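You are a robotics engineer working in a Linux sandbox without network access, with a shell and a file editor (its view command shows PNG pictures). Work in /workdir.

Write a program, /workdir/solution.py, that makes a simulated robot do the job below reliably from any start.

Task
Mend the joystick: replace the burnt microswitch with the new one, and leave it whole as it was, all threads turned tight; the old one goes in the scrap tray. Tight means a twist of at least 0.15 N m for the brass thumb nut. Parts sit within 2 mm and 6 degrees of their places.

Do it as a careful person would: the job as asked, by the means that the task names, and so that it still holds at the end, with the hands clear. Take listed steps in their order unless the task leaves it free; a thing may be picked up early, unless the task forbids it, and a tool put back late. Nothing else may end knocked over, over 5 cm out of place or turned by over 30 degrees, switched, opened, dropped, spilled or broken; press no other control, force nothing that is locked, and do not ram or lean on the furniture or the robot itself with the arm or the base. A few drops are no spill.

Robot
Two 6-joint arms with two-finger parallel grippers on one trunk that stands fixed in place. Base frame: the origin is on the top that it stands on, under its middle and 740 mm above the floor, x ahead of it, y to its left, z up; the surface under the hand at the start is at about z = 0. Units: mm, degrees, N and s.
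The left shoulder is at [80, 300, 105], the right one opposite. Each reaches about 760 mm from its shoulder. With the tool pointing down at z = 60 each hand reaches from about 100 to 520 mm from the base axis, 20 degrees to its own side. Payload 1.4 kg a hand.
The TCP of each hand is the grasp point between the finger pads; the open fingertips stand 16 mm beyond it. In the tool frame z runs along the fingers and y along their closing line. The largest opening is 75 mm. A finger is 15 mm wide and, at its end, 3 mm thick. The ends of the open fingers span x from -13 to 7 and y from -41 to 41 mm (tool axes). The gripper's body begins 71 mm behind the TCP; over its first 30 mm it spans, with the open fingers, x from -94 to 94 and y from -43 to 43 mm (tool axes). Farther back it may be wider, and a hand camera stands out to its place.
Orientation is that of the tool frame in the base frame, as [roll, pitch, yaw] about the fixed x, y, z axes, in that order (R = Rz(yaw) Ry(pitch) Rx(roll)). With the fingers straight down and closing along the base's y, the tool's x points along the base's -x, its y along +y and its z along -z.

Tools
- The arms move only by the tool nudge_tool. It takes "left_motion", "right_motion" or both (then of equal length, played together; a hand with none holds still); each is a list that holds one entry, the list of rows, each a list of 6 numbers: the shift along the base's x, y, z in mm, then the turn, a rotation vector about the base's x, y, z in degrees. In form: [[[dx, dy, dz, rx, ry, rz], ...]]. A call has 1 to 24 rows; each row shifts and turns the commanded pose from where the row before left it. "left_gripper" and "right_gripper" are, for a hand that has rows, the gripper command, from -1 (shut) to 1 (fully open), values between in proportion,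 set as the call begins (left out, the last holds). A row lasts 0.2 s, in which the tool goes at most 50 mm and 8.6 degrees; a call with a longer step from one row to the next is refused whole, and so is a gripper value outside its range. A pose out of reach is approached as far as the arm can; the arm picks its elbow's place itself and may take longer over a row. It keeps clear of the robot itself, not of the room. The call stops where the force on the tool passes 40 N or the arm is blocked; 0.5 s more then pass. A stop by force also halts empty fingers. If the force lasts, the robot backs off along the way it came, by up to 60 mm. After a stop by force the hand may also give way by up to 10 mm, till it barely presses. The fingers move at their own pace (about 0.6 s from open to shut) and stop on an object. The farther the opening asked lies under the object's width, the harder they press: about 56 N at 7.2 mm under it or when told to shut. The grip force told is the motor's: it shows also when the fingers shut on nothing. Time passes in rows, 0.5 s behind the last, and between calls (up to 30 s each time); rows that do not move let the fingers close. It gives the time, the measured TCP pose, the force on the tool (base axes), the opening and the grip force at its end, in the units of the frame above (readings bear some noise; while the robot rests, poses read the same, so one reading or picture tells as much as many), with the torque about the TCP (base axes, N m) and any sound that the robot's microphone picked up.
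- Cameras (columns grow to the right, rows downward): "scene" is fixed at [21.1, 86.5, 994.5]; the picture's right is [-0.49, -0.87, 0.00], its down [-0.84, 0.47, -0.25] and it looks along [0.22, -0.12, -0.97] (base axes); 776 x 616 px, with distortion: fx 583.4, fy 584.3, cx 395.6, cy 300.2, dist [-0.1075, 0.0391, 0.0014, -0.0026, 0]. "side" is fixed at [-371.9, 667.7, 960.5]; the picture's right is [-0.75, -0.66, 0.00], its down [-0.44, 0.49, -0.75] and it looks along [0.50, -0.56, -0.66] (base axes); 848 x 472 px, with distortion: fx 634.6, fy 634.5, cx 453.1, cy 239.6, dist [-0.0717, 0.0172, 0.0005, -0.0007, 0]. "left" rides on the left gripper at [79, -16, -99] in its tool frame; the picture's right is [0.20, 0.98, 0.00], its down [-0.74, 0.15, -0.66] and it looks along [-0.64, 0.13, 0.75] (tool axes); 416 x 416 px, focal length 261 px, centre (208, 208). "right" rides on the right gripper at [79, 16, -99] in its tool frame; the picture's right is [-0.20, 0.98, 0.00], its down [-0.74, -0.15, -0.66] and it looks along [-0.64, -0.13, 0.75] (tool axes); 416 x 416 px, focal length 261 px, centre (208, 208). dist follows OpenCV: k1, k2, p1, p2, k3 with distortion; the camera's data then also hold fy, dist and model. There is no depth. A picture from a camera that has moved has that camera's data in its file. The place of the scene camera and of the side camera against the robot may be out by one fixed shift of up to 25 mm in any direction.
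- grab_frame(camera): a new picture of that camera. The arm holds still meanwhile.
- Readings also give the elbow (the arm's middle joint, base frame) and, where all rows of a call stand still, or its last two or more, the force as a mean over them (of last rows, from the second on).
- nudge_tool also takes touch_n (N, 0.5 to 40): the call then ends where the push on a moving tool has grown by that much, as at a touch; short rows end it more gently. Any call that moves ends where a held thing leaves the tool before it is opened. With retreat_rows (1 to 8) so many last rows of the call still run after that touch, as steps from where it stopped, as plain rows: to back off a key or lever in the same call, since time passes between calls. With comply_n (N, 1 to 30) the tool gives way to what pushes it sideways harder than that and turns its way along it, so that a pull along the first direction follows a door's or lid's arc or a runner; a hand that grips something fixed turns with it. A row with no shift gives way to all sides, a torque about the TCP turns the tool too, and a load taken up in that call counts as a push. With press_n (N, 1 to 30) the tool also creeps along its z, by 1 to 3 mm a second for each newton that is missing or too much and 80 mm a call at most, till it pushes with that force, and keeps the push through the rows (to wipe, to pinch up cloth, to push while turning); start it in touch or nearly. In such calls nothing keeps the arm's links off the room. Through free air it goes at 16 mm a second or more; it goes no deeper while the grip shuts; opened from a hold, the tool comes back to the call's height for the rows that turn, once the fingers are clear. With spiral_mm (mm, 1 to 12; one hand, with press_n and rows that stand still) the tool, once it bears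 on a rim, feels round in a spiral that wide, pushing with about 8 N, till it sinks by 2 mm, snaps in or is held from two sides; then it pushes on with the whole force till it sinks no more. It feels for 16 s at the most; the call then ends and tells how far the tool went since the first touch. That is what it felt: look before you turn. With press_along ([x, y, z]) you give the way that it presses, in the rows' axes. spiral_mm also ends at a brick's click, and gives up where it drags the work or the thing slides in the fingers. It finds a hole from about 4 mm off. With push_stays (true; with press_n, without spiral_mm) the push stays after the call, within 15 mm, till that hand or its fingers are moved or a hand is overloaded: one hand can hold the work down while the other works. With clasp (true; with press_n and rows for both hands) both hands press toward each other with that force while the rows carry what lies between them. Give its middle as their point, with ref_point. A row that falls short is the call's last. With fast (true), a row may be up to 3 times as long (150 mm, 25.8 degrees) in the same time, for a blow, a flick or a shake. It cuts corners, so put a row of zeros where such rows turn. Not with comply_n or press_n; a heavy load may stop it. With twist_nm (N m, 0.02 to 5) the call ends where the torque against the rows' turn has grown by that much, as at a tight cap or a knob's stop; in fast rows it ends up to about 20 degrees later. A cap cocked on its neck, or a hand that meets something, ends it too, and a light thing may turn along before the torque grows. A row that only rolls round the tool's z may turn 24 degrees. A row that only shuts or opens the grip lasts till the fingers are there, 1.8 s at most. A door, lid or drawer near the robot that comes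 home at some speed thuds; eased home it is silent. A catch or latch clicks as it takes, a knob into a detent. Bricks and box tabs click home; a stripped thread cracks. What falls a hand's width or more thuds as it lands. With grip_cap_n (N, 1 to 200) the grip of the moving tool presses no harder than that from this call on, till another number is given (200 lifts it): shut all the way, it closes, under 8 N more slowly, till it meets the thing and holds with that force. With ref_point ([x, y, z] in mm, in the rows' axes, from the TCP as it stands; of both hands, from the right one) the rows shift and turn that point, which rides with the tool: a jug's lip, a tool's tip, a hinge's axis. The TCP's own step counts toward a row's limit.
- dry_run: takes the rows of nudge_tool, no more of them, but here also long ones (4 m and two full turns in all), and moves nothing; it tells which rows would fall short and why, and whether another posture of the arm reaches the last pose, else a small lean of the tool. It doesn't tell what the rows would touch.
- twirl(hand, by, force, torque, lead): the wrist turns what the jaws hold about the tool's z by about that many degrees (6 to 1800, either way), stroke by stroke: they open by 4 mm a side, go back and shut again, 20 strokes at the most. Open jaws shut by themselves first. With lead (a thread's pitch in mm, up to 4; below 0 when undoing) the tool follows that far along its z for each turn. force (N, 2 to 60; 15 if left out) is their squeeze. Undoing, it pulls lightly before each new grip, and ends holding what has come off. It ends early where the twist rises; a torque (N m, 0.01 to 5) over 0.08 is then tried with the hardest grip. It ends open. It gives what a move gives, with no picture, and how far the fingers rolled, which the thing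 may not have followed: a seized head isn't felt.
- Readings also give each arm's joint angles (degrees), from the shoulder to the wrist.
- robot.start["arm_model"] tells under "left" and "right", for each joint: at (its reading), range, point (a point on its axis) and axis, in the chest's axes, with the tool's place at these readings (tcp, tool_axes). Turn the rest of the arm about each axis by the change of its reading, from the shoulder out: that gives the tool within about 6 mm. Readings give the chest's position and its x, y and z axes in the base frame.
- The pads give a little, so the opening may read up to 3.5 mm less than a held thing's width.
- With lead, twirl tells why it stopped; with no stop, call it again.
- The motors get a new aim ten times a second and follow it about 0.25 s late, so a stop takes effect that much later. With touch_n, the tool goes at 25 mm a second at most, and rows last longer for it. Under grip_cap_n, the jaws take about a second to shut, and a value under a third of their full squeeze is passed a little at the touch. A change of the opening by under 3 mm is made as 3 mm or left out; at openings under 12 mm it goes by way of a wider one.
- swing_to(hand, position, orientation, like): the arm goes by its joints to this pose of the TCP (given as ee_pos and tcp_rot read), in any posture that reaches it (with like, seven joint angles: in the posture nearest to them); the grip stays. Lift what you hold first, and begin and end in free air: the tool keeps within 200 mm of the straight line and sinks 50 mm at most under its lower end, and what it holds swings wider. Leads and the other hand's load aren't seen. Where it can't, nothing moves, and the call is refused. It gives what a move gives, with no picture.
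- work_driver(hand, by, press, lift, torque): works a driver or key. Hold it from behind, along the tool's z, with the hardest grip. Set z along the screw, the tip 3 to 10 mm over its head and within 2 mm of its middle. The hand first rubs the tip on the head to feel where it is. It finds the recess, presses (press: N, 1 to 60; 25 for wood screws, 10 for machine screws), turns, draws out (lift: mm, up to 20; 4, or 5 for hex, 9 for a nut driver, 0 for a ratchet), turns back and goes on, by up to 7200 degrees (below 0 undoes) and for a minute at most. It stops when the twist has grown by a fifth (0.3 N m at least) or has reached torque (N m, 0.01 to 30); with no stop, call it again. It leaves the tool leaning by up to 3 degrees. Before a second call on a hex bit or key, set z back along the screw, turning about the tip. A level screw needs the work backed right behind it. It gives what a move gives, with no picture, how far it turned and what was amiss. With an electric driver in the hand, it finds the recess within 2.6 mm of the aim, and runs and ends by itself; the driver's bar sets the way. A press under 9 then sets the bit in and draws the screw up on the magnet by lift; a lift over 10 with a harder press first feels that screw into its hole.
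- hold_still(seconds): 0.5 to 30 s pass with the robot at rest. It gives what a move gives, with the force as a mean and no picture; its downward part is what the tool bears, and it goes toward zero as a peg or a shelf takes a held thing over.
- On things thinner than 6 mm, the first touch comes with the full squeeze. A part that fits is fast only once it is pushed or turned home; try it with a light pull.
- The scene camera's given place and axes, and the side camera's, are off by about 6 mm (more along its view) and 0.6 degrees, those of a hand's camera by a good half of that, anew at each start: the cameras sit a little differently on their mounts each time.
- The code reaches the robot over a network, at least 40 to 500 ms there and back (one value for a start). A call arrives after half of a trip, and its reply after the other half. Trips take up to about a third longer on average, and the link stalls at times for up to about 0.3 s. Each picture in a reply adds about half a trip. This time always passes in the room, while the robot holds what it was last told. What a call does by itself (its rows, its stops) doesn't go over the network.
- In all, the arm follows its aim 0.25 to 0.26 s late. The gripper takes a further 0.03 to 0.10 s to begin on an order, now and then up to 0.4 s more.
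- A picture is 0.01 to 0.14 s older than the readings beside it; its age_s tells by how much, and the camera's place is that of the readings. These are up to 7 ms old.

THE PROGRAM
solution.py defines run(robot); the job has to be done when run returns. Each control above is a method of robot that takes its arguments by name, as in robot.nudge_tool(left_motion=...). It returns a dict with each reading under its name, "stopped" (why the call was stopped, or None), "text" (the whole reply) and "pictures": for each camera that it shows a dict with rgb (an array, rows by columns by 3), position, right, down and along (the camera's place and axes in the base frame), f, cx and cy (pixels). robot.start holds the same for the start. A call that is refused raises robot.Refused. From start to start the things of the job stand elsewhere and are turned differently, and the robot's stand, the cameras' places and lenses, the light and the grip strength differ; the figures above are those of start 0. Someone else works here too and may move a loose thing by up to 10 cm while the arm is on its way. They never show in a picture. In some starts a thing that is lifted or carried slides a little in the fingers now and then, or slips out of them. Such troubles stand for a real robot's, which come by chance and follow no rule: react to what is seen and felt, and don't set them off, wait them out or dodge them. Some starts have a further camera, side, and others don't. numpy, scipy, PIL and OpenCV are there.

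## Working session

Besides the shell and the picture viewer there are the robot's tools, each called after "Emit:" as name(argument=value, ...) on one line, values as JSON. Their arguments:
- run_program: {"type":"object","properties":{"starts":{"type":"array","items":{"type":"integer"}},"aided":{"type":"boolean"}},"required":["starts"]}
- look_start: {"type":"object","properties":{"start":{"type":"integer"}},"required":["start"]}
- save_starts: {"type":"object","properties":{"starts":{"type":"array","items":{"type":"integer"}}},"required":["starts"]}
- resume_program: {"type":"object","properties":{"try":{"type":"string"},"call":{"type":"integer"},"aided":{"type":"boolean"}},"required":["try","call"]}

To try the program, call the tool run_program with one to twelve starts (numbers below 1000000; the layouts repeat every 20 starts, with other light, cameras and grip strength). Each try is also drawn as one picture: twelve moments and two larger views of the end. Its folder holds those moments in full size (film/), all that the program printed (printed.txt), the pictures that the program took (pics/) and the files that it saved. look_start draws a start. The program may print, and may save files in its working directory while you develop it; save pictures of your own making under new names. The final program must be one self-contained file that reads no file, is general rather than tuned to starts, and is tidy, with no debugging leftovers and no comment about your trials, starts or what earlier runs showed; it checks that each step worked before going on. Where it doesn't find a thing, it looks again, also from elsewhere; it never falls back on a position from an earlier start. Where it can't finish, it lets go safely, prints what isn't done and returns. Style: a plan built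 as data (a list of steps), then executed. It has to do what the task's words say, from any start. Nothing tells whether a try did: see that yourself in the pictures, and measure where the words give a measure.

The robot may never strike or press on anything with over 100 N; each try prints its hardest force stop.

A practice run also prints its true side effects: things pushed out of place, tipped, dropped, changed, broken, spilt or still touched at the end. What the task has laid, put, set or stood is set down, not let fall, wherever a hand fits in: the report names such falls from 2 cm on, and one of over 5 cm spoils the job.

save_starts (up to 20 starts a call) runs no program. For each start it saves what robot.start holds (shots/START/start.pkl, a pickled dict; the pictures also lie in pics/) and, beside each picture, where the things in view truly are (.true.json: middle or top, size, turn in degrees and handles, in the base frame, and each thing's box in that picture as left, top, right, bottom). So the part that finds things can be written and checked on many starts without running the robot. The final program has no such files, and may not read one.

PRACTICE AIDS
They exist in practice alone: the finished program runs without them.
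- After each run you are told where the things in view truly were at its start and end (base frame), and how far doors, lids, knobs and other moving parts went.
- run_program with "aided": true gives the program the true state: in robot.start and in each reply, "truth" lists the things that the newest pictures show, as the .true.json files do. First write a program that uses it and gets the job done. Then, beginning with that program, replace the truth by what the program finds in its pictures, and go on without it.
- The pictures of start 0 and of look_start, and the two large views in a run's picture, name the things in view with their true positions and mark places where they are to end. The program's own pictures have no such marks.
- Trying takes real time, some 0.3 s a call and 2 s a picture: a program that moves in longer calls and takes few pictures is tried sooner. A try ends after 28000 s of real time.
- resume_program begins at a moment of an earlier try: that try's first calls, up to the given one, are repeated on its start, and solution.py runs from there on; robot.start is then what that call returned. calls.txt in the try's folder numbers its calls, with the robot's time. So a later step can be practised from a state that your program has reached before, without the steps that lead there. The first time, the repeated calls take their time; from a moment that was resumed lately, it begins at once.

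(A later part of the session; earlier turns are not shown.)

```bash
cd /workdir && cat dev/a_geom.py dev/b_shape.py dev/c_vision.py
```

```text
import numpy as np
import cv2
from scipy.ndimage import gaussian_filter1d
from scipy.spatial.transform import Rotation

HANDS = ("left", "right")


# ---------------------------------------------------------------- poses (4 x 4; mm, degrees)

def pose(p=(0, 0, 0), turn=(0, 0, 0)):
    T = np.eye(4)
    T[:3, :3] = cv2.Rodrigues(np.radians(np.asarray(turn, float)))[0]
    T[:3, 3] = p
    return T


def flat(x, y, z=0.0, yaw=0.0):
    return pose((x, y, z), (0, 0, yaw))


def inv(T):
    U = np.eye(4)
    U[:3, :3] = T[:3, :3].T
    U[:3, 3] = -T[:3, :3].T @ T[:3, 3]
    return U


def apply(T, points):
    return np.asarray(points, float) @ T[:3, :3].T + T[:3, 3]


def gap(A, B):
    """Shift and turn, in the outer frame's axes, that take pose B to pose A."""
    turn = Rotation.from_matrix(A[:3, :3] @ B[:3, :3].T).as_rotvec(degrees=True)
    return np.r_[A[:3, 3] - B[:3, 3], turn]


def moved(T, step):
    """The pose after a shift and a turn about its own origin, in the outer frame's axes."""
    step = np.r_[step, np.zeros(6 - len(step))]
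    U = pose(turn=step[3:]) @ T
    U[:3, 3] = T[:3, 3] + step[:3]
    return U


def yaw_of(T):
    return np.degrees(np.arctan2(T[1, 0], T[0, 0]))


def tilt_of(T):
    return np.degrees(np.arccos(np.clip(T[2, 2], -1, 1)))


def wrap(angle, period=360.0):
    return (angle + period / 2) % period - period / 2


def unit(v):
    return v / (np.linalg.norm(v, axis=-1, keepdims=True) + 1e-12)


norm = np.linalg.norm

# ---------------------------------------------------------------- shapes

# Surface colours: hue, hue tolerance, least and most saturation, least and most brightness.
COLOURS = {
    "any": (0, 1e4, -1, 2, -1, 9),
    "grey": (0, 1e4, -1, 0.35, 0.06, 9),
    "white": (0, 1e4, -1, 0.30, 0.30, 9),
    "black": (0, 1e4, -1, 2, -1, 0.35),
    "red": (3, 12, 0.25, 2, 0.05, 9),
    "yellow": (50, 12, 0.30, 2, 0.10, 9),
    "brass": (44, 18, 0.15, 2, 0.10, 9),
    "green": (145, 28, 0.25, 2, 0.03, 9),
    "blue": (205, 15, 0.22, 2, 0.10, 9),
    "orange": (24, 10, 0.50, 2, 0.15, 9),
    "brown": (15, 22, 0.25, 2, -1, 0.50),
}
COLOUR = {name: k for k, name in enumerate(COLOURS)}
COLOUR_TABLE = np.array(list(COLOURS.values()), float)
SHARP, SMOOTH, MARK = range(3)
PLANES = 18
UP = np.array([0.0, 0.0, 1.0])


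def rectangle(sx, sy, r=0.0, at=(0, 0), n=3):
    """Outline of a rectangle with rounded corners, anticlockwise."""
    points = []
    for k, (i, j) in enumerate(((1, 1), (-1, 1), (-1, -1), (1, -1))):
        for a in np.radians(90 * k + np.linspace(0, 90, n + 1 if r else 1)):
            points.append((i * (sx / 2 - r) + r * np.cos(a), j * (sy / 2 - r) + r * np.sin(a)))
    return np.array(points) + at


def circle(r, at=(0, 0), n=16):
    a = np.arange(n) * 2 * np.pi / n
    return r * 2 / (1 + np.cos(np.pi / n) * 0.5 + np.cos(np.pi / n) ** 0.5 * 0.5) * np.c_[np.cos(a), np.sin(a)] + at


class Shape:
    """A rigid thing as convex solids, which hide things, and short pieces of edge."""

    def __init__(self, piece=6.0):
        self.piece = piece
        self.edge_rows, self.solid_rows = [], []
        self.corners = []

    def edge(self, a, b, n1, n2, kind=SHARP, inside="any"):
        a, b = np.asarray(a, float), np.asarray(b, float)
        n = max(1, int(norm(b - a) / self.piece + 0.513))
        for k in range(n):
            self.edge_rows.append(np.r_[a + (b - a) * (k + 0.5) / n, (b - a) / (2 * n), n1, n2, kind, COLOUR[inside]])

    def solid(self, planes, colour, corners):
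        spare = np.tile([0, 0, 1, 1e6], (PLANES - len(planes), 1))
        self.solid_rows.append((np.vstack([planes, spare]), COLOUR[colour]))
        self.corners.append(np.asarray(corners, float))

    def prism(self, outline, z0, z1, colour, top=True, foot=True, sides=True):
        after = np.roll(outline, -1, axis=0)
        along = unit(after - outline)
        out = np.c_[along[:, 1], -along[:, 0], np.zeros(len(along))]
        for k, (a, b) in enumerate(zip(outline, after)):
            if top:
                self.edge((*a, z1), (*b, z1), out[k], UP)
            if foot:
                self.edge((*a, z0), (*b, z0), out[k], -UP)
            if sides:
                self.edge((*a, z0), (*a, z1), out[k], out[k - 1], SHARP if out[k] @ out[k - 1] < 0.5 else SMOOTH)
        walls = np.c_[out, np.sum(out[:, :2] * outline, axis=1)]
        corners = [(*p, z) for p in outline for z in (z0, z1)]
        self.solid(np.vstack([[0, 0, 1, z1], [0, 0, -1, -z0], walls]), colour, corners)
        return self

    def loft(self, rings, colour):
        """A body through rings of four corners each, anticlockwise, from the lowest to the highest."""
        for k, (low, high) in enumerate(zip(rings, rings[1:])):
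            out = unit(np.cross(np.roll(low, -1, axis=0) - low, high - low))
            for i in range(4):
                self.edge(low[i], high[i], out[i], out[i - 1])
                if k == len(rings) - 2:
                    self.edge(high[i], high[(i + 1) % 4], out[i], UP)
            ends = [[0, 0, 1, high[0, 2]], [0, 0, -1, -low[0, 2]]]
            self.solid(np.vstack([ends, np.c_[out, np.sum(out * low, axis=1)]]), colour, np.vstack([low, high]))
        return self

    def mark(self, outline, z, inside="any", facing=UP):
        """The rim of a hole or a label on a level face."""
        for a, b in zip(outline, np.roll(outline, -1, axis=0)):
            self.edge((*a, z), (*b, z), facing, unit(np.r_[a[1] - b[1], b[0] - a[0], 0]), MARK, inside)
        return self

    def done(self, heart=(0, 0, 0)):
        self.heart = np.array(heart, float)
        rows = np.array(self.edge_rows).reshape(-1, 14)
        self.mid, self.half, self.n1, self.n2 = (rows[:, k:k + 3] for k in (0, 3, 6, 9))
        self.kind, self.inside = rows[:, 12].astype(int), rows[:, 13].astype(int)
        self.planes = np.array([planes for planes, _ in self.solid_rows])
        self.colours = np.array([colour for _, colour in self.solid_rows])
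        centres = np.array([(c.min(0) + c.max(0)) / 2 for c in self.corners])
        self.balls = np.c_[centres, [norm(c - m, axis=1).max() for c, m in zip(self.corners, centres)]]
        return self

    def distance(self, points):
        """No point is nearer to it than this."""
        rough = norm(points[:, None] - self.balls[:, :3], axis=2).min(axis=0) - self.balls[:, 3]
        planes = self.planes[rough < 30]
        if not len(planes):
            return 30.0
        return (planes[..., :3] @ points.T - planes[..., 3:]).max(axis=1).min()

    def hit(self, origin, rays):
        """Depth, colour and face number of what each ray meets first."""
        depth, colour = np.full(len(rays), np.inf), np.zeros(len(rays), int)
        face = np.full(len(rays), -1)
        to_ball = self.balls[:, :3] - origin
        near = np.sum(to_ball ** 2, axis=1) - (unit(rays) @ to_ball.T) ** 2 <= self.balls[:, 3] ** 2
        for k in np.flatnonzero(near.any(axis=0)):
            i = np.flatnonzero(near[:, k])
            speed = rays[i] @ self.planes[k, :, :3].T
            speed[np.abs(speed) < 1e-12] = 1e-12
            t = (self.planes[k, :, 3] - self.planes[k, :, :3] @ origin) / speed
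            entries = np.where(speed < 0, t, -np.inf)
            enter, leave = entries.max(axis=1), np.where(speed > 0, t, np.inf).min(axis=1)
            first = (enter < leave) & (enter > 0) & (enter < depth[i])
            depth[i[first]], colour[i[first]] = enter[first], self.colours[k]
            face[i[first]] = k * PLANES + entries.argmax(axis=1)[first]
        return depth, colour, face


# ---------------------------------------------------------------- fitting shapes to pictures

def likeness(rgb, colour):
    """How well colours (1 is white) pass for the surface colours with these numbers, from 0 to 1."""
    rgb = np.maximum(rgb, 0).astype(np.float32)
    hsv = cv2.cvtColor(rgb.reshape(-1, 1, 3), cv2.COLOR_RGB2HSV).reshape(rgb.shape)
    hue, spread, s0, s1, v0, v1 = np.moveaxis(COLOUR_TABLE[colour], -1, 0)
    value = hsv[..., 2]
    saturation = hsv[..., 1] * value / (value + 0.02)
    off = (np.maximum(np.abs(wrap(hsv[..., 0] - hue)) - spread, 0) / 8) ** 2
    off = off + (np.maximum(np.maximum(s0 - saturation, saturation - s1), 0) / 0.08) ** 2
    off = off + (np.maximum(np.maximum(v0 - value, value - v1), 0) / (0.03 + 0.2 * value)) ** 2
    return np.exp(-0.5 * off)


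class Picture:
    """A hand camera's picture. Shapes are given to it with their poses in the camera's frame."""

    def __init__(self, data, gain=1.0):
        self.rgb = np.ascontiguousarray(data["rgb"] / 255.0 * gain, np.float32)
        self.f = data["f"]
        self.centre = np.array([data["cx"], data["cy"]]) - 0.5
        self.size = np.array(self.rgb.shape[1::-1])
        self.read_pose = np.eye(4)
        axes = np.array([data["right"], data["down"], data["along"]]).T
        self.read_pose[:3, :3] = Rotation.from_matrix(axes).as_matrix()
        self.read_pose[:3, 3] = data["position"]

    def project(self, points):
        return points[..., :2] / np.maximum(points[..., 2:], 1.0) * self.f + self.centre

    def rays(self, pixels):
        return np.concatenate([(pixels - self.centre) / self.f, np.ones((*pixels.shape[:-1], 1))], axis=-1)

    def within(self, pixels, margin=2):
        return np.all((pixels >= margin) & (pixels <= self.size - 1 - margin), axis=-1)

    def sample(self, pixels):
        grid = pixels.reshape(len(pixels), -1, 2).astype(np.float32)
        colours = cv2.remap(self.rgb, grid[..., 0], grid[..., 1], cv2.INTER_LINEAR, borderMode=cv2.BORDER_REPLICATE)
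        return colours.reshape(*pixels.shape[:-1], 3)

    def trace(self, pixels, bodies):
        """Depth, colour, face and body number of what the pixels should show."""
        rays = self.rays(pixels)
        depth = np.full(len(rays), np.inf)
        colour, face, body = np.zeros(len(rays), int), np.full(len(rays), -1), np.full(len(rays), -1)
        for k, (shape, T) in enumerate(bodies):
            d, c, f = shape.hit(inv(T)[:3, 3], rays @ T[:3, :3])
            nearer = d < depth
            depth[nearer], colour[nearer], face[nearer], body[nearer] = d[nearer], c[nearer], f[nearer], k
        return depth, colour, face, body


class Outline:
    """The pieces of edge of some bodies that a picture should show, and the edges found near them."""

    def __init__(self, picture, bodies, others, reach, veils=()):
        mid, half, n1, n2 = (np.vstack([getattr(s, name) @ T[:3, :3].T for s, T in bodies])
                             for name in ("mid", "half", "n1", "n2"))
        mid += np.vstack([np.tile(T[:3, 3], (len(s.mid), 1)) for s, T in bodies])
        kind, inside = (np.concatenate([getattr(s, name) for s, _ in bodies]) for name in ("kind", "inside"))
        f1, f2 = -np.sum(n1 * unit(mid), axis=1), -np.sum(n2 * unit(mid), axis=1)
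        facing = np.select([kind == SHARP, kind == SMOOTH], [np.maximum(f1, f2) > 0, f1 * f2 < 0], f1 > 0.1)
        at = picture.project(mid)
        span = picture.project(mid + half) - at
        keep = np.flatnonzero(facing & (mid[:, 2] > 15) & picture.within(at, 4) & (norm(span, axis=1) > 0.4))
        across = unit(span[keep]) @ [[0, 1], [-1, 0]]
        probes = np.vstack([at[keep], at[keep] - 1.5 * across, at[keep] + 1.5 * across])
        depth, colour, face, body = (a.reshape(3, -1) for a in picture.trace(probes, [*bodies, *others]))
        z = mid[keep, 2]
        marked = kind[keep] == MARK
        seen = depth[0] > z - 1.0
        seen &= marked | (face[1] != face[2]) | (body[1] != body[2])
        seen &= np.all((body[1:] < len(bodies)) | (depth[1:] > z - 8), axis=0)
        for shift in ((0, 0), (4, 0), (-4, 0), (0, 4)) if veils else ():
            seen &= picture.trace(at[keep] + shift, veils)[0] > z
        inward = np.sum((picture.project(mid[keep] + n2[keep]) - at[keep]) * across, axis=1) > 0
        colour[1] = np.where(marked & ~inward, inside[keep], colour[1])
        colour[2] = np.where(marked & inward, inside[keep], colour[2])
        self.index = keep = keep[seen]
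        self.points, self.at, self.span, self.across = mid[keep], at[keep], span[keep], across[seen]
        self.colours = colour[1:, seen]
        crease = (self.colours[0] == self.colours[1]) & (self.colours[0] != COLOUR["any"])
        self.weight = np.minimum(norm(self.span, axis=1) / 3.0, 1.0) * np.where(crease, 0.35, 1.0)
        self.picture = picture
        if len(keep):
            self.find_edges(reach)

    def find_edges(self, reach, most=6):
        steps = np.arange(-reach - 3, reach + 3.01, 0.5)
        count = np.arange(len(self.at))[:, None]
        line = self.at[:, None] + steps[:, None] * self.across[:, None]
        band = line[:, :, None] + np.linspace(-0.8, 0.8, 5)[:, None] * self.span[:, None, None]
        profile = self.picture.sample(band).mean(axis=2)
        slope = norm(gaussian_filter1d(profile, 1.4, axis=1, order=1), axis=2) * 2
        slope *= self.picture.within(line, 1)
        before, after = profile[:, :-8], profile[:, 8:]
        left, middle, right = slope[:, 3:-5], slope[:, 4:-4], slope[:, 5:-3]
        strength = (middle / (0.012 + 0.07 * np.maximum(before.max(axis=2), after.max(axis=2)))) ** 3
        worth = strength / (1 + strength) * ((middle > left) & (middle >= right))
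        worth *= 0.1 + 0.9 * likeness(before, self.colours[0][:, None])
        worth *= 0.1 + 0.9 * likeness(after, self.colours[1][:, None])
        place = steps[4:-4] + 0.25 * (left - right) / np.minimum(left - 2 * middle + right, -1e-9)
        best = np.argsort(-worth, axis=1)[:, :most + reach // 4]
        self.worth = worth[count, best]
        self.place = np.where(self.worth > 0, place[count, best], 0.0)

    def rates(self, frame):
        """Pixels that each piece goes across itself for a shift or turn of the bodies in that frame's axes."""
        x, y, z = self.points.T
        u, v = self.across.T
        by_shift = self.picture.f * np.c_[u / z, v / z, -(u * x + v * y) / z ** 2]
        by_turn = np.radians(np.cross(self.points - frame[:3, 3], by_shift))
        return np.c_[by_shift @ frame[:3, :3], by_turn @ frame[:3, :3]]

    def match(self, offsets, blur):
        """Score of the pieces at these offsets, with the edge that each is drawn to and how firmly."""
        near = self.worth * np.exp(-0.5 * ((self.place - offsets[..., None]) / blur) ** 2)
        total = near.sum(axis=-1)
        aim = (near * self.place).sum(axis=-1) / (total + 1e-12)
        score = np.log1p(np.minimum(total, 1.0) / 0.08) @ self.weight
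        return score, aim, self.weight * total / (total + 0.08)


class Fit:
    """Where a frame lies in the camera's frame, how sure that is, and how much of the outline was found."""

    def __init__(self, T, sureness=np.zeros((6, 6)), share=0.0, amount=0.0, outline=None):
        self.T, self.sureness, self.share, self.amount, self.outline = T, sureness, share, amount, outline


def fit(picture, parts, guess, doubt, others=(), veils=(), evidence=0.35):
    """Fit parts (shapes with poses in a frame) to a picture.

    guess is the frame's pose in the camera's frame; doubt is the covariance of its shift and turn in its own axes.
    """
    spread = np.linalg.cholesky(doubt + 1e-8 * np.eye(6))
    state, outline = np.zeros(6), None
    random = np.random.default_rng(0)
    for stage in range(4):
        T = guess @ pose(*np.split(spread @ state, 2))
        bodies = [(shape, T @ place) for shape, place in parts]
        outline = Outline(picture, bodies, others, 3, veils)
        if len(outline.at) < 6:
            return Fit(guess)
        rates = outline.rates(T) @ spread
        sway = np.sqrt(np.mean(np.sum(rates ** 2, axis=1)))
        starts, blurs = state[None], (0.9, 0.7, 0.6, 0.6)
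        if stage == 0 or (stage == 1 and sway > 4):
            scale = 1.0 if stage == 0 else 2.5 / sway
            outline.find_edges(int(np.clip(3.5 * sway * scale + 2, 4, 48)))
            starts, blur = seek(outline, rates, state, scale, sway * scale, random, evidence)
            blurs = np.geomspace(blur, 0.8, 8)
        for blur in blurs:
            _, aim, grip = outline.match((starts - state) @ rates.T, blur)
            pull = rates.T * grip[:, None] * evidence / blur ** 2
            starts = np.linalg.solve(pull @ rates + np.eye(6), pull @ (aim + rates @ state)[..., None])[..., 0]
        score, _, grip = outline.match((starts - state) @ rates.T, blurs[-1])
        best = np.argmax(evidence * score - 0.5 * np.sum(starts ** 2, axis=1))
        state, grip = starts[best], grip[best]
    rates = outline.rates(T)
    sureness = rates.T * grip @ rates * evidence / 0.6 ** 2
    return Fit(guess @ pose(*np.split(spread @ state, 2)), sureness, grip.sum() / outline.weight.sum(), grip.sum(), outline)


def seek(outline, rates, state, scale, sway, random, evidence):
    """The most promising of many trial states."""
    blur = float(np.clip(sway / 4, 1.0, 3.0))
    steps = np.arange(-52, 52.01, 0.5)
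    near = outline.worth[:, None] * np.exp(-0.5 * ((outline.place[:, None] - steps[:, None]) / blur) ** 2)
    table = np.log1p(np.minimum(near.sum(axis=2), 1.0) / 0.08) * outline.weight[:, None]
    trials = state + scale * random.normal(size=(int(np.clip(400 * sway, 200, 4000)), 6)) * 1.2
    trials[0] = state
    cells = np.clip(np.rint(((trials - state) @ rates.T + 52) * 2).astype(int), 0, len(steps) - 1)
    score = evidence * table[np.arange(len(table)), cells].sum(axis=1) - 0.5 * np.sum(trials ** 2, axis=1)
    return trials[np.r_[0, np.argsort(-score)[:24]]], blur
```

```bash
cd /workdir && cat dev/d_parts.py dev/e_arm.py dev/f_hand.py
```

```text
# ---------------------------------------------------------------- the hand and the joystick's parts

FINGER = ((-60, -70, 5.9, 3.8, 28), (-48, -62.2, 5.9, 3.1, 22.3), (-25, -41.2, 5.9, 1.74, 12.6),
          (-12.1, -28.9, 5.75, 0.69, 7.4), (14.35, -5.9, 5.7, 0.0, 2.75))   # z, x from, x to, y from, y to
TIP = 14.35


def finger_shape(side):
    rings = []
    for z, x0, x1, inner, outer in FINGER:
        y0, y1 = sorted((side * inner, side * outer))
        rings.append(np.array([(x1, y1, z), (x0, y1, z), (x0, y0, z), (x1, y0, z)]))
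    return Shape(4).loft(rings, "black").done()


FINGERS = {side: finger_shape(side) for side in (1, -1)}
PALM = Shape().prism(rectangle(100, 150, at=(-28, 0)), -100, -60, "black").done()


def fingers_at(width):
    return [(shape, flat(0, side * width / 2)) for side, shape in FINGERS.items()]


def block(*spans):
    """Points on the faces of a box."""
    grid = np.stack(np.meshgrid(*(np.linspace(a, b, int((b - a) / 22) + 2) for a, b in spans)), axis=-1).reshape(-1, 3)
    return grid[np.any((grid == grid.min(axis=0)) | (grid == grid.max(axis=0)), axis=1)]


HAND_BODY = np.vstack([block((-82, 36), (-48, 48), (-130, -70)), block((50, 100), (-38, 38), (-130, -78)),
                       block((-95, 5), (-42, 42), (-260, -150))])


def hand_hull(width):
    return np.vstack([HAND_BODY, *(apply(T, np.vstack([s.mid[::2], *s.corners])) for s, T in fingers_at(width))])


def nominal_mount(hand):
    side = 1 if hand == "left" else -1
    axes = np.array([[side * 0.203, 0.979, 0], [-0.738, side * 0.153, -0.657], [-0.644, side * 0.133, 0.754]])
    T = pose((79.15, -16.4 * side, -99.3))
    T[:3, :3] = Rotation.from_matrix(axes.T).as_matrix()
    return T


STUD_Y = 45.0


def joystick_shape():
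    s = Shape().prism(rectangle(100, 150), 10, 18, "grey")
    for k in (1, -1):
        s.prism(rectangle(60, 5, at=(0, k * 62.5)), 18, 75, "grey", top=False)
        for j in (1, -1):
            s.prism(circle(4, (j * 20, k * 62), 8), 76.6, 78, "grey", foot=False)
    s.prism(rectangle(65, 135), 75, 76.6, "grey", top=False, sides=False)
    s.prism(rectangle(70.4, 106.4, 2, n=2), 76.6, 86.8, "white")
    return s.done((0, 0, 100))


def plate_shape(colour, thickness):
    s = Shape().prism(rectangle(56, 106, 4.5), 5, 5 + thickness, colour)
    for k in (1, -1):
        s.prism(rectangle(40, 14, at=(0, k * 46)), 0, 5, colour, top=False)
    return s


def guard_shape():
    s = plate_shape("red", 3)
    for k in range(-2, 3):
        s.mark(rectangle(30, 3.8, at=(0, k * 10)), 8)
    return s.done((0, 0, 7))


JOYSTICK = joystick_shape()
GUARD = guard_shape()
GATE = plate_shape("yellow", 4).done((0, 0, 7))
LINK = plate_shape("green", 2).done((0, 0, 6))
NUT = Shape().prism(circle(12), 3, 12.5, "brass", foot=False).done((0, 0, 10))
STAND = (Shape().prism(circle(26, n=8), 0, 900, "any").prism(circle(52, n=8), 0, 25, "any")
         .prism(circle(55, (60, 300), 8), 0, 150, "any").prism(circle(55, (60, -300), 8), 0, 150, "any").done())
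SWITCH = Shape(4).prism(rectangle(28, 16), 0, 10, "black").done((0, 0, 8))
TRAY = Shape().prism(rectangle(90, 70), 0, 22, "orange").done((0, 0, 15))
BOARD = Shape().prism(rectangle(260, 600), 0, 10, "blue").done((0, 0, 10))


# ---------------------------------------------------------------- arm kinematics

JOINTS = [0, 1, 3, 4, 5, 6]


class Chain:
    def __init__(self, start, hand):
        model = start["arm_model"][hand]
        self.at = np.array(model["at"])[JOINTS]
        self.range = np.array(model["range"])[JOINTS]
        self.points = np.array(model["point"])[JOINTS] + start["chest position"]
        self.axes = unit(np.array(model["axis"])[JOINTS])
        self.tool = pose(np.array(model["tcp"]) + start["chest position"])
        self.tool[:3, :3] = Rotation.from_matrix(np.array(model["tool_axes"]).T).as_matrix()

    def frames(self, q):
        """The tool's pose, and a point on each joint's axis with that axis."""
        R, p = np.eye(3), np.zeros(3)
        points, axes = np.empty((6, 3)), np.empty((6, 3))
        for k in range(6):
            points[k], axes[k] = R @ self.points[k] + p, R @ self.axes[k]
            R = R @ cv2.Rodrigues(self.axes[k] * np.radians(q[k] - self.at[k]))[0]
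            p = points[k] - R @ self.points[k]
        T = np.eye(4)
        T[:3, :3], T[:3, 3] = R, p
        return T @ self.tool, points, axes

    def forward(self, q):
        return self.frames(q)[0]

    def jacobian(self, q):
        T, points, axes = self.frames(q)
        return T, np.vstack([np.radians(np.cross(axes, T[:3, 3] - points).T), axes.T])

    def inverse(self, T, q):
        """Joint angles for a pose, from q on; None if it is out of reach."""
        q = np.array(q, float)
        for _ in range(30):
            now, J = self.jacobian(q)
            miss = gap(T, now)
            if np.abs(miss).max() < 2e-3:
                return q
            step = np.linalg.solve(J.T @ J + 1e-4 * np.eye(6), J.T @ miss)
            q += step * min(1.0, 25 / np.abs(step).max())
        return None


# ---------------------------------------------------------------- one arm with its gripper and camera

FRICTION_LAG = np.array([0.2, 0.45, 0.42, 0.23, 0.2, 0.32])   # degrees that a joint trails its command
GEAR_PLAY = np.array([0.14, 0.03, 0.03, 0.03, 0.03, 0.03])   # degrees that a link trails its motor

# What the readings miss: joint offsets, the arm's stand, the tool's seat, gear play and a remainder of the place.
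ERROR_MEAN = np.r_[0, 0.4, 0, 1.6, 0.2, 0, 6, 0, 0, 0, -0.35, 0, 0, 0, -1.5, 0, 0, 0, -GEAR_PLAY, np.zeros(6)]
ERROR_SPREAD = np.r_[0.5, 0.8, 0.8, 1.3, 1, 2, 6, 4, 1.5, 0.4, 0.4, 0.5, 1, 1, 1, 0.4, 0.4, 0.4,
                     0.05, 0.03, 0.03, 0.03, 0.03, 0.03, 0.7, 0.7, 0.7, 0.25, 0.25, 0.25]
REMAINDER = slice(24, 30)


class Trouble(Exception):
    """A step did not go as it should."""


def carry(frame, point):
    """Takes a shift and turn in a frame's own axes to the shift and turn of a point in the outer axes."""
    R = frame[:3, :3]
    return np.block([[R, np.radians(np.cross(R.T, point - frame[:3, 3]).T)], [np.zeros((3, 3)), R]])


def tool_at(p, yaw, lean=0.0):
    """The tool with its fingers down and its camera looking toward yaw; lean swings the fingers that way."""
    return pose(p, (0, 0, yaw)) @ pose(turn=(0, 180 - lean, 0))


def heading(T):
    """The way that the tool's camera looks, seen from above."""
    return np.degrees(np.arctan2(T[1, 1], T[0, 1])) - 90


def eased(count):
    """Shares of a way for that many rows, with a soft start and end."""
    shares = np.linspace(0, 1, count + 1)[1:]
    return 0.5 * shares + 0.25 * (1 - np.cos(np.pi * shares))


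def between(A, B, share):
    return moved(A, gap(B, A) * share)


class Hand:
    """Moves by true poses of the tool: it learns from pictures how far the readings are off."""

    def __init__(self, robot, name):
        self.robot, self.name = robot, name
        self.chain = Chain(robot.start, name)
        self.error, self.error_doubt = ERROR_MEAN.copy(), np.diag(ERROR_SPREAD ** 2)
        self.lag = np.c_[np.zeros(6), FRICTION_LAG]
        self.lag_doubt = np.array([np.diag([0.3, 0.15]) ** 2] * 6)
        self.play = np.zeros(6)
        self.q = np.array(robot.start[name + "_joint angles"])[JOINTS]
        self.read(robot.start)
        self.lose_command()
        self.mount, self.gain = nominal_mount(name), 1.0
        self.held = None

    # --- readings

    def read(self, reply):
        T = pose(reply[self.name + "_ee_pos"])
        T[:3, :3] = Rotation.from_euler("xyz", reply[self.name + "_tcp_rot"], degrees=True).as_matrix()
        q = self.chain.inverse(T, np.array(reply[self.name + "_joint angles"])[JOINTS])
        self.play = np.clip(self.play + (q - self.q) / GEAR_PLAY, -1, 1)
        kept = np.exp(-norm(q - self.q) / 40)
        self.error[REMAINDER] *= kept
        self.error_doubt[REMAINDER] *= kept
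        self.error_doubt[:, REMAINDER] *= kept
        self.error_doubt[REMAINDER, REMAINDER] += np.diag(ERROR_SPREAD[REMAINDER] ** 2) * (1 - kept ** 2)
        self.q, self.reply = q, reply
        self.width = reply[self.name + "_grip_width"]
        self.force = np.array(reply[self.name + "_contact_force"])

    def lose_command(self):
        """After a call that steers by itself, the command is only known to be near the arm."""
        self.command = self.chain.forward(self.q)
        self.lag[:, 0] = 0
        self.lag_doubt[:, 0, 1] = self.lag_doubt[:, 1, 0] = 0
        self.lag_doubt[:, 0, 0] = 1.0

    def true_pose(self, q=None, play=None):
        q, play = self.q if q is None else q, self.play if play is None else play
        joints, stand, seat, plays, remainder = self.error.reshape(5, 6)
        foot = pose(self.chain.points[0])
        T = self.chain.forward(q + joints + plays * play) @ pose(seat[:3], seat[3:])
        return moved(moved(foot, stand) @ inv(foot) @ T, remainder)

    def error_rates(self):
        T, J = self.chain.jacobian(self.q)
        return np.hstack([J, carry(pose(self.chain.points[0]), T[:3, 3]), carry(T, T[:3, 3]), J * self.play, np.eye(6)])

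    def bearing(self, point):
        x, y = point[:2] - self.chain.points[0, :2]
        return np.degrees(np.arctan2(y, x))

    def distance(self, point):
        return norm(point[:2] - self.chain.points[0, :2])

    def joints_for(self, T, q=None, play=None, give=0.2, margin=1.2):
        """Readings of the joints that put the tool truly at a pose, its axes within give degrees; else None."""
        if q is None:
            bearing, senses = self.bearing(T[:3, 3]), np.sign(self.chain.axes[:, 2])
            q = [senses[0] * bearing, 20, 85, 60, 90, senses[5] * wrap(heading(T) - bearing)]
        low, high = (self.chain.range + [margin, -margin]).T
        q, weights = np.clip(q, low, high), np.array([1, 1, 1, 0.1, 0.1, 0.1])
        for _ in range(25):
            miss = gap(T, self.true_pose(q, play))
            J = self.chain.jacobian(q)[1] * weights[:, None]
            for _ in range(3):
                step = np.linalg.solve(J.T @ J + 1e-5 * np.eye(6), J.T @ (miss * weights))
                blocked = ((q <= low) & (step < 0)) | ((q >= high) & (step > 0))
                if not blocked.any():
                    break
                J[:, blocked] = 0
            if np.abs(step).max() < 0.003:
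                break
            q = np.clip(q + step * min(1.0, 25 / np.abs(step).max()), low, high)
        return q if norm(miss[:3]) < 0.3 and norm(miss[3:]) < give else None

    def joints_along(self, poses, give):
        """Joint readings for one pose after another, with the gears' play taken up."""
        path, q, play = [], self.q, self.play
        for T in poses:
            aim = self.joints_for(T, q, play, give)
            if aim is None:
                raise Trouble(f"the {self.name} arm does not reach")
            slid = np.clip(play + (aim - q) / GEAR_PLAY, -1, 1)
            q, play = aim - self.error[18:24] * (slid - play), slid
            path.append(q)
        return path

    # --- moving

    def call(self, control, **arguments):
        """One of the robot's own skills, done with this hand."""
        self.read(getattr(self.robot, control)(hand=self.name, **arguments))
        self.lose_command()
        return self.reply

    def send(self, commands, opening=None, **options):
        """Play commanded poses as rows. Tells whether all were played."""
        rows = [gap(B, A).tolist() for A, B in zip([self.command, *commands], commands)]
        if opening is not None:
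            options[self.name + "_gripper"] = float(np.clip(opening / 37.5 - 1, -1, 1))
        self.read(self.robot.nudge_tool(**{self.name + "_motion": [rows]}, **options))
        self.command = commands[-1]
        cut_short = self.reply["stopped"] or any("out of reach" in key for key in self.reply)
        if cut_short or "press_n" in options or "comply_n" in options:
            self.lose_command()
        return not cut_short

    def follow(self, path, free=True, wait=0, **options):
        """Go through joint readings, a row each, with each joint's command led by its friction."""
        lead, last, way = self.chain.inverse(self.command, self.q) - self.q, self.q.copy(), np.zeros(6)
        longest = 3 if options.get("fast") else 1
        commands = [self.command] * wait
        for q in path:
            going = np.abs(q - last) > 0.04
            way[going], last[going] = np.sign(q - last)[going], q[going]
            lead = np.where(way != 0, self.lag[:, 0] + way * self.lag[:, 1], lead)
            command = self.chain.forward(np.clip(last + lead, *(self.chain.range + [0.3, -0.3]).T))
            before = commands[-1] if commands else self.command
            step = gap(command, before)
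            parts = int(max(norm(step[:3]) / 49, norm(step[3:]) / 8.5) / longest) + 1
            commands += [between(before, command, (k + 1) / parts) for k in range(parts)]
        start = self.q
        for k in range(0, len(commands), 24):
            if not self.send(commands[k:k + 24], **options):
                return False
        if free:
            self.learn_lag(last + lead - self.q, way * (np.abs(self.q - start) > 0.05), norm(self.q - start))
        return True

    def learn_lag(self, seen, way, travel):
        self.lag_doubt[:, 0, 0] += 0.01 ** 2 + (0.004 * travel) ** 2
        for k in np.flatnonzero(way):
            h = np.array([1, way[k]])
            gain = self.lag_doubt[k] @ h / (h @ self.lag_doubt[k] @ h + 0.08 ** 2)
            self.lag[k] += gain * (seen[k] - h @ self.lag[k])
            self.lag_doubt[k] -= np.outer(gain, h @ self.lag_doubt[k])
        self.lag[:, 1] = np.clip(self.lag[:, 1], 0.3 * FRICTION_LAG, 2.5 * FRICTION_LAG)

    def line(self, T, pace=20.0, give=4.0, **options):
        """Go straight to a true pose, at about pace mm a row."""
        here = self.true_pose()
        step = gap(T, here)
        count = int(np.ceil(1.3 * max(norm(step[:3]) / pace, norm(step[3:]) / 6) + 0.7))
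        return self.follow(self.joints_along([between(here, T, share) for share in eased(count)], give), **options)

    def sweep(self, way, **options):
        """Go through joint readings without a halt."""
        way = np.array([self.q, *way])
        lengths = [0.0]
        for a, b in zip(way, way[1:]):
            step = gap(self.chain.forward(a), self.chain.forward(b))
            lengths.append(lengths[-1] + max(norm(step[:3]) / 36, norm(step[3:]) / 6.4, np.abs(a - b).max() / 8, 1e-3))
        reached = eased(int(lengths[-1] * 1.05) + 2) * lengths[-1]
        return self.follow(np.array([np.interp(reached, lengths, column) for column in way.T]).T, **options)

    def settle(self, T, within=0.6, tries=4, **options):
        """Go to a true pose and trim what the joints' friction leaves."""
        for _ in range(tries):
            miss = gap(T, self.true_pose())
            if norm(miss[:3]) < within and norm(miss[3:]) < within:
                return True
            self.line(T, **options)
        return norm(gap(T, self.true_pose())[:3]) < 2 * within

    def jaws(self, opening, **options):
        self.send([self.command], opening, **options)
        return self.width

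    # --- seeing

    def look(self):
        return Picture(self.robot.grab_frame(camera=self.name)["pictures"][self.name], self.gain)

    def own_parts(self):
        """The fingers and the palm in the camera's frame."""
        return [(shape, inv(self.mount) @ T) for shape, T in [*fingers_at(max(self.width, 0)), (PALM, np.eye(4))]]

    def find_mount(self, picture):
        """Where the camera sits on the hand, from the fingers' outline."""
        found = fit(picture, fingers_at(self.width), inv(nominal_mount(self.name)), np.diag([3, 3, 3, 0.25, 0.25, 0.25]) ** 2)
        if found.share > 0.3:
            self.mount = inv(found.T)
        return found
```

```bash
cd /workdir && cat dev/g_bench.py tools/ld.py tools/xp.py tools/x2.py solution.py
```

```text
# ---------------------------------------------------------------- what stands where

class Thing:
    """A rigid thing. Its pose is given in the frame of what bears it: a hand, another thing or the room."""

    def __init__(self, name, shape, place=None, bearer=None):
        self.name, self.shape, self.place, self.bearer = name, shape, place, bearer

    def true_pose(self):
        return self.place if self.bearer is None else self.bearer.true_pose() @ self.place

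    def hand_to(self, bearer, T=None):
        T = self.true_pose() if T is None else T
        self.bearer, self.place = bearer, T if bearer is None else inv(bearer.true_pose()) @ T


class Bench:
    def __init__(self, robot):
        self.robot = robot
        self.hands = {name: Hand(robot, name) for name in HANDS}
        self.things = [Thing("robot's stand", STAND, np.eye(4))]

    def add(self, *arguments):
        self.things.append(Thing(*arguments))
        return self.things[-1]

    def scenery(self, hand, left_out):
        """The other things as this hand's camera sees them: those that stand, and those that go with the hand."""
        to_camera = inv(hand.true_pose() @ hand.mount)
        rest = [t for t in self.things if t not in left_out and t.place is not None]
        standing = [(t.shape, to_camera @ t.true_pose()) for t in rest if t.bearer is not hand]
        carried = [(t.shape, to_camera @ t.true_pose()) for t in rest if t.bearer is hand]
        return standing, hand.own_parts() + carried

    def sight(self, hand, thing, picture, doubt=np.zeros(6), least=0.4):
        """Fit a standing thing, with all that it bears; this corrects both its pose and the arm's error."""
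        group = [thing] + [t for t in self.things if t.bearer is thing]
        frame, tool = thing.true_pose() @ pose(thing.shape.heart), hand.true_pose()
        to_camera = inv(tool @ hand.mount)
        rates = -np.linalg.solve(carry(frame, tool[:3, 3]), hand.error_rates())
        own = np.diag(np.square(doubt))
        together = rates @ hand.error_doubt @ rates.T + own + np.diag([0.15] * 3 + [0.05] * 3) ** 2
        wide = 2 * together + np.diag([1.0] * 3 + [0.3] * 3) ** 2
        parts = [(t.shape, inv(frame) @ t.true_pose()) for t in group]
        found = fit(picture, parts, to_camera @ frame, wide, *self.scenery(hand, group))
        found.good = found.share > least and found.amount > 4
        if found.good:
            found.step = gap(inv(to_camera @ frame) @ found.T, np.eye(4))
            blend = np.linalg.inv(np.eye(6) + found.sureness @ together)
            pull = blend @ (np.linalg.inv(wide) + found.sureness) @ found.step
            spread = hand.error_doubt @ rates.T
            hand.error += spread @ pull
            hand.error_doubt -= spread @ blend @ found.sureness @ spread.T
            T = frame @ pose(*np.split(own @ pull, 2)) @ pose(-thing.shape.heart)
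            thing.hand_to(thing.bearer, T)
        return found

    def sight_held(self, hand, thing, picture, doubt, least=0.4):
        """Fit a held thing; this corrects its pose in the hand."""
        frame = thing.place @ pose(thing.shape.heart)
        standing, carried = self.scenery(hand, [thing])
        found = fit(picture, [(thing.shape, pose(-thing.shape.heart))], inv(hand.mount) @ frame,
                    np.diag(np.square(doubt)), standing, carried)
        found.good = found.share > least and found.amount > 4
        if found.good:
            found.step = gap(inv(inv(hand.mount) @ frame) @ found.T, np.eye(4))
            thing.place = hand.mount @ found.T @ pose(-thing.shape.heart)
        return found

    def clearance(self, hand, T, opening, left_out=()):
        """How far the hand at this pose, with what it holds, stays from everything else."""
        points = np.vstack([hand_hull(opening), *(apply(t.place, t.shape.mid) for t in self.things if t.bearer is hand)])
        points = apply(T, points)
        standing = [t for t in self.things if t.place is not None and t.bearer is not hand and t not in left_out]
        return min(points[:, 2].min(), *(t.shape.distance(apply(inv(t.true_pose()), points)) for t in standing))

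    def route(self, hand, goal, opening):
        """The lowest way of a few that keeps clear, as joint readings."""
        start, end = hand.true_pose(), hand.joints_for(goal, give=3)
        if end is None:
            raise Trouble(f"the {hand.name} arm does not reach")
        ends = [(T[:3, 3], self.clearance(hand, T, opening)) for T in (start, goal)]
        best = (-np.inf, None)
        for height in (0, 60, 90, 130, 175, 200, 230):
            raised = [hand.joints_for(moved(T, (0, 0, height - T[2, 3])), q, give=35)
                      for T, q in ((start, hand.q), (goal, end)) if T[2, 3] < height]
            if any(q is None for q in raised):
                continue
            way, spare = [hand.q, *raised, end], np.inf
            for a, b in zip(way, way[1:]):
                for q in np.linspace(a, b, int(np.abs(b - a)[:4].max() / 2.5 + np.abs(b - a)[5] / 12) + 3)[1:]:
                    T = hand.true_pose(q)
                    need = min(14, *(room - 2 + 0.25 * norm(T[:3, 3] - p) for p, room in ends))
                    spare = min(spare, self.clearance(hand, T, opening) - need)
                    if spare < best[0]:
                        break
            if spare >= 0:
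                return way[1:]
            best = max(best, (spare, way[1:]), key=lambda pair: pair[0])
        if best[0] < -8:
            raise Trouble(f"no clear way for the {hand.name} arm")
        return best[1]

    def travel(self, hand, goal, opening=None):
        way = self.route(hand, goal, max(hand.width, opening or 0))
        if not hand.sweep(way, opening=opening):
            hand.line(goal)

    def free_place(self, hand, thing, turns, opening, board, near):
        """A place on the board, near a point, where the hand can set down what it holds."""
        tool, level = hand.true_pose(), flat(*thing.true_pose()[:3, 3], yaw_of(thing.true_pose()))
        reach = np.abs(np.vstack(thing.shape.corners)[:, :2]).max(axis=0)
        others = [t for t in self.things if t.place is not None and t not in (thing, board) and t.bearer is not hand]
        offers = []
        for x in np.arange(-120, 121, 15.0):
            for y in np.arange(-285, 286, 15.0):
                p = apply(board.place, (x, y, 10))
                for turn in turns:
                    off_radial = abs(wrap(heading(tool) + turn - hand.bearing(p)))
                    if 190 < hand.distance(p) < 440 and off_radial < 100:
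                        offers.append((norm(p[:2] - near[:2]) + 0.2 * off_radial, flat(*p, yaw_of(level) + turn)))
        for _, T in sorted(offers, key=lambda offer: offer[0]):
            rim = apply(T, np.c_[np.vstack([rectangle(*2 * reach * k) for k in (1, 0.5)]), np.full(8, 5)])
            if np.any(np.abs(apply(inv(board.place), rim)[:, :2]) > (118, 288)):
                continue
            points = np.vstack([rim, apply(T, thing.shape.mid)])
            if min(t.shape.distance(apply(inv(t.true_pose()), points)) for t in others) < 22:
                continue
            goal = T @ inv(thing.place)
            if self.clearance(hand, moved(goal, (0, 0, 16)), opening, [board]) > 15 and \
                    self.clearance(hand, goal, opening, [board]) > 9 and hand.joints_for(goal, margin=5) is not None:
                return T
        raise Trouble(f"no free place for the {thing.name}")
import glob,sys,pickle,json
_src=''.join(open(f).read() for f in sorted(glob.glob('/workdir/dev/[a-w]_*.py')))
exec(compile(_src,'/tmp/allsrc.py','exec')); open('/tmp/allsrc.py','w').write(_src)
np.set_printoptions(precision=2,suppress=True,linewidth=220)
def draw(pic,outs,sc=3,box=None,gam=.7,label=''):
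    im=(255*np.clip(pic.rgb[...,::-1],0,1)**gam).astype(np.uint8)
    if box is None: box=(0,0,*pic.size)
    x,y,w,h=map(int,box); x=int(np.clip(x,0,pic.size[0]-w)); y=int(np.clip(y,0,pic.size[1]-h))
    im=cv2.resize(im[y:y+h,x:x+w],None,fx=sc,fy=sc,interpolation=cv2.INTER_CUBIC)
    for k,o in enumerate(outs):
        if o is None or not len(o.at): continue
        g=o.match(np.zeros(len(o.at)),.6)[2]/o.weight
        for a,s,gg in zip(o.at,o.span,g):
            p=((a-.6*s-(x,y)+.5)*sc-.5)*16; q=((a+.6*s-(x,y)+.5)*sc-.5)*16
            cv2.line(im,tuple(p.astype(int)),tuple(q.astype(int)),[(0,255,0),(255,255,0),(255,255,255)][k%3] if gg>.5 else (255,0,255),1,cv2.LINE_AA,4)
    cv2.putText(im,label,(4,14),0,.5,(0,255,255),1)
    return im
def mont(ims,cols,out='/workdir/out/m.png'):
    H=max(i.shape[0] for i in ims);W=max(i.shape[1] for i in ims); rows=-(-len(ims)//cols)
    c=np.zeros((rows*H,cols*W,3),np.uint8)
    for k,i in enumerate(ims): c[k//cols*H:k//cols*H+i.shape[0],k%cols*W:k%cols*W+i.shape[1]]=i
    cv2.imwrite(out,c)
# experiment harness: exec'd by solution.py during development
import glob,sys,pickle,json,time,os
exec(open('/workdir/tools/ld.py').read())
class Log:
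    def __init__(s,robot): s.r=robot; s.first=s.start=robot.start; s.Refused=robot.Refused; s.log=[]; s.verbose=False
    def __getattr__(s,n):
        if n.startswith('__'): raise AttributeError(n)
        def f(**k):
            r=getattr(s.r,n)(**k); s.log.append((n,k,r))
            ex=[l for l in r['text'].split('\n') if not any(l.startswith(p) for p in ['left_','right_','time','chest','taken','left joints','right joints'])]
            if n!='grab_frame' and (r['stopped'] or n!='nudge_tool' or s.verbose): print('   #%d'%len(s.log),n,{a:b for a,b in k.items() if 'motion' not in a},r['stopped'],ex,r.get('time_s'))
            return r
        return f
    def save(s): pickle.dump((s.start,s.log),open('log.pkl','wb'))
def truth_of(robot):
    return robot.start.get('truth') or [t for f in glob.glob('/workdir/shots/%s/pics/*.true.json'%os.environ['MOCK']) for t in json.load(open(f))['things']]
def last_truth(L,*names):
    for n,k,r in L.log[::-1]:
        if 'truth' in r: return [(t['name'],t['centre'],t['yaw'],t['tilt']) for t in r['truth'] if 'tilt' in t and any(a in t['name'] for a in names)]
SHOTS=[]
def snap(b,h,tag,thing=None):
    pic=h.look(); f=None
    if thing is not None:
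        before=inv(thing.true_pose())@h.true_pose(); f=b.sight(h,thing,pic,(.3,.3,0,0,0,.1)); print('  sight',tag,'#%d'%len(b.robot.log),round(f.share,2),round(f.amount),'corr',gap(inv(thing.true_pose())@h.true_pose(),before))
    if f is not None and not f.good and b.robot.first.get('truth'): raise Trouble('lost')
    SHOTS.append(dict(tag=tag,n=len(b.robot.log),hand=h.name,tool=h.true_pose(),mount=h.mount.copy(),width=h.width,things={t.name:t.true_pose() for t in b.things}))
    pickle.dump(SHOTS,open('shots.pkl','wb'))
    return pic
def report(h,T,tag): print(tag,'#%d'%len(h.robot.log),'miss',gap(h.true_pose(),T),'F',h.force,'w',h.width,'t',h.reply['time_s'])
def keep(b,tag):
    r=b.robot; b.robot=None
    for h in b.hands.values(): h.robot=None
    st=dict(hands={n:{k:v for k,v in h.__dict__.items() if k not in('chain','robot','held')} for n,h in b.hands.items()},
            things={t.name:(t.place,t.bearer and t.bearer.name) for t in b.things},start=getattr(r,'first',r.start))
    pickle.dump(st,open(f'state_{tag}.pkl','wb')); b.robot=r
    for h in b.hands.values(): h.robot=r
    print('KEPT',tag,'call',len(r.log))
def restore(b,st):
    by={**b.hands,**{t.name:t for t in b.things}}
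    for n,h in b.hands.items(): h.__dict__.update(st['hands'][n])
    for t in b.things:
        if t.name in st['things']: t.place=st['things'][t.name][0]; t.bearer=by.get(st['things'][t.name][1])

import builtins
_out=open('dev.txt','w')
def print(*a,**k): builtins.print(*a,**k,file=_out,flush=True)
def make(L):
    b=Bench(L); tr=list({(t['name'],t['centre'][2]<50):t for t in truth_of(L) if 'centre' in t}.values()); c=[t['centre'] for t in tr if t['name']=='dust guard'][0]
    joy=b.add('joy',JOYSTICK,flat(c[0],c[1])); b.add('board',BOARD,flat(c[0]+72,c[1]))
    b.add('link',LINK,flat(0,0,97.6),joy); b.add('gate',GATE,flat(0,0,104.6),joy); b.add('guard',GUARD,flat(0,0,113.6),joy)
    for k in (1,-1): b.add('nut%d'%k,NUT,flat(0,45*k,121.6),joy)
    b.add('wall',Shape().prism(rectangle(100,500,at=(270,0)),0,270,'any').done(),flat(c[0],c[1]))
    for t in tr:
        if t['name']=='scrap tray' and 'centre' in t: b.add('tray',TRAY,flat(*t['centre'][:2],10,t['yaw']))
        if t['name']=='microswitch' and t['centre'][2]<50: b.add('new',SWITCH,flat(*t['centre'][:2],t['centre'][2]-5,t['yaw']))
    for h in b.hands.values(): h.find_mount(Picture(L.start['pictures'][h.name]))
    return b,{t.name:t for t in b.things}
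def roll_range(h,p):
    out=p[:2]-h.chain.points[0,:2]; bear=np.degrees(np.arctan2(out[1],out[0])); ends=[]
    for s in (-1,1):
        for a in range(130,60,-3):
            if h.joints_for(tool_at(p,bear+s*a),give=.3,margin=4) is not None: break
        ends.append(bear+s*a)
    return ends
def stroke(h,p,y0,y1,z0,z1,opening,tail=(),**k):
    sh=eased(int(abs(y1-y0)/20)+1)
    P=[tool_at((p[0],p[1],z0+(z1-z0)*s),y0+(y1-y0)*s) for s in sh]+[tool_at((p[0],p[1],z1+d),y1) for d in tail]
    return h.follow(h.joints_along(P,4),wait=1,opening=opening,fast=True,**k)
def unscrew(b,h,nut,joy):
    p=nut.true_pose()[:3,3]+(0,0,17.5); lo,hi=roll_range(h,p); print('range',lo,hi)
    b.travel(h,tool_at(p+(0,0,22),(lo+hi)/2-60,5),42); snap(b,h,'n0',joy)
    A=tool_at(p+(0,0,17),lo); b.travel(h,A); snap(b,h,'n1',joy); h.settle(A,1.5)
    A=tool_at(p,lo); h.line(A,5); report(h,A,'down'); snap(b,h,'n2',joy); h.settle(A,1.)
    z=p[2]; rise=(hi-lo)/360*1.0
    for k in range(17):
        stroke(h,p,lo,hi,z,z+rise,21,tail=(2,4),free=False); z+=rise
        A=tool_at((p[0],p[1],z),hi); report(h,A,'turned'); print('   grip',h.reply[h.name+'_gripper_force'],h.reply[h.name+'_ft_torque'])
        up=h.true_pose()[2,3]-z
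        if k==0 or k>9: snap(b,h,'t'); print(last_truth(b.robot,'nut'))
        if up>2.8 and k>7:
            h.line(moved(A,(0,0,9)),3,free=False); report(h,A,'pull')
            if h.true_pose()[2,3]-z>6.5: break
        nut.place[2,3]+=rise
        stroke(h,p,hi,lo,z,z,40); A=tool_at((p[0],p[1],z),lo); report(h,A,'back')
        if k%4==1: snap(b,h,'b',joy); report(h,A,'seen')
    nut.hand_to(h,flat(*h.true_pose()[:2,3],h.true_pose()[2,3]-17.5))
    h.line(moved(h.true_pose(),(0,0,10)),5,give=10); pic=snap(b,h,'off',joy); print(last_truth(b.robot,'nut'))
    f=b.sight_held(h,nut,pic,(1.5,1.5,1.5,2,2,0)); print('held',f.share,nut.place[:3,3],nut.true_pose()[:3,3])
def put(b,h,t,T,opening,hover=12):
    A=T@inv(t.place); b.travel(h,moved(A,(0,0,hover))); pic=snap(b,h,'put0'); f=b.sight_held(h,t,pic,(1,2,1,2,1,1)); print('held',round(f.share,2),f.good and f.step)
    h.line(moved(A,(0,0,2)),4); report(h,A,'near')
    for d in (0,-2,-4): h.line(moved(A,(0,0,d)),1.5,free=False); report(h,A,'set %d'%d)
    pass; snap(b,h,'put1'); print(last_truth(b.robot,t.name[:3]))
    t.hand_to(None,T); h.line(A,free=False); h.jaws(opening); h.line(moved(A,(0,0,22)),8); pic=snap(b,h,'put2'); print(last_truth(b.robot,t.name[:3]))
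    f=b.sight(h,t,pic,(3,3,0,0,0,2)); print('lies',f.share,t.place[:3,3],yaw_of(t.place))
def take_plate(b,h,t,joy,yaw,lean):
    p=t.true_pose()[:3,3]+(0,0,5-2.5+TIP+6*np.sin(np.radians(lean))); A=tool_at(p,yaw,lean)
    b.travel(h,moved(A,(0,0,22)),75); snap(b,h,'p0',joy); h.settle(moved(A,(0,0,14)),1.5); h.line(A,4); report(h,A,'down'); snap(b,h,'p1',joy); h.settle(A,.7)
    h.jaws(52); report(h,A,'shut'); print('   grip',h.reply[h.name+'_gripper_force']); snap(b,h,'p2',joy); t.hand_to(h)
    T=h.true_pose()
    for z in (6,141-t.true_pose()[2,3]):
        B=moved(T,(0,0,z)); h.line(B,3); report(h,B,'lift'); pic=snap(b,h,'p3',joy); f=b.sight_held(h,t,pic,(1,2,1,2,1,1)); print('held',round(f.share,2),f.good and f.step,last_truth(b.robot,'link','gate','guard'))
exec(open('/workdir/tools/xp.py').read()); exec(open('/workdir/tools/x2.py').read())
def run(robot):
    L=Log(robot)
    try: job(L)
    finally: L.save()
def job(L):
    b,T=make(L); joy=T['joy']; c=joy.place[:3,3]
    name='left' if c[1]>0 else 'right'; sg=1 if name=='left' else -1; h=b.hands[name]
    b.travel(h,tool_at((330,sg*270,170),-sg*20,20)); b.travel(h,tool_at(c+(0,sg*55,190),-sg*90,15)); snap(b,h,'A',joy)
    for k in (sg,-sg):
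        nut=T['nut%d'%k]; unscrew(b,h,nut,joy); nut.hand_to(h,flat(*nut.true_pose()[:3,3],heading(h.true_pose())))
        P=b.free_place(h,nut,range(0,360,30),45,T['board'],c+(-40,sg*110,0)); print('place',P[:3,3],yaw_of(P)); put(b,h,nut,P,45)
    keep(b,'nuts')
    for n in ('guard','gate','link'):
        take_plate(b,h,T[n],joy,-sg*90,10); P=b.free_place(h,T[n],(0,-45,45,-90,90),75,T['board'],c+(135,sg*60,0)); print('place',P[:3,3],yaw_of(P)); put(b,h,T[n],P,75); keep(b,n)
        A=h.true_pose(); b.travel(h,tool_at(A[:3,3]+flat(0,0,0,heading(A))[:3,0]*45,heading(A),5)); snap(b,h,'top')
    for yaw,dx,dy in ((90,0,55),(60,0,30),(0,40,0),(130,0,30)):
        b.travel(h,tool_at(c+(dx,sg*dy,150),-sg*yaw,8)); snap(b,h,'open')
    print(last_truth(L,'switch')); keep(b,'end')
```

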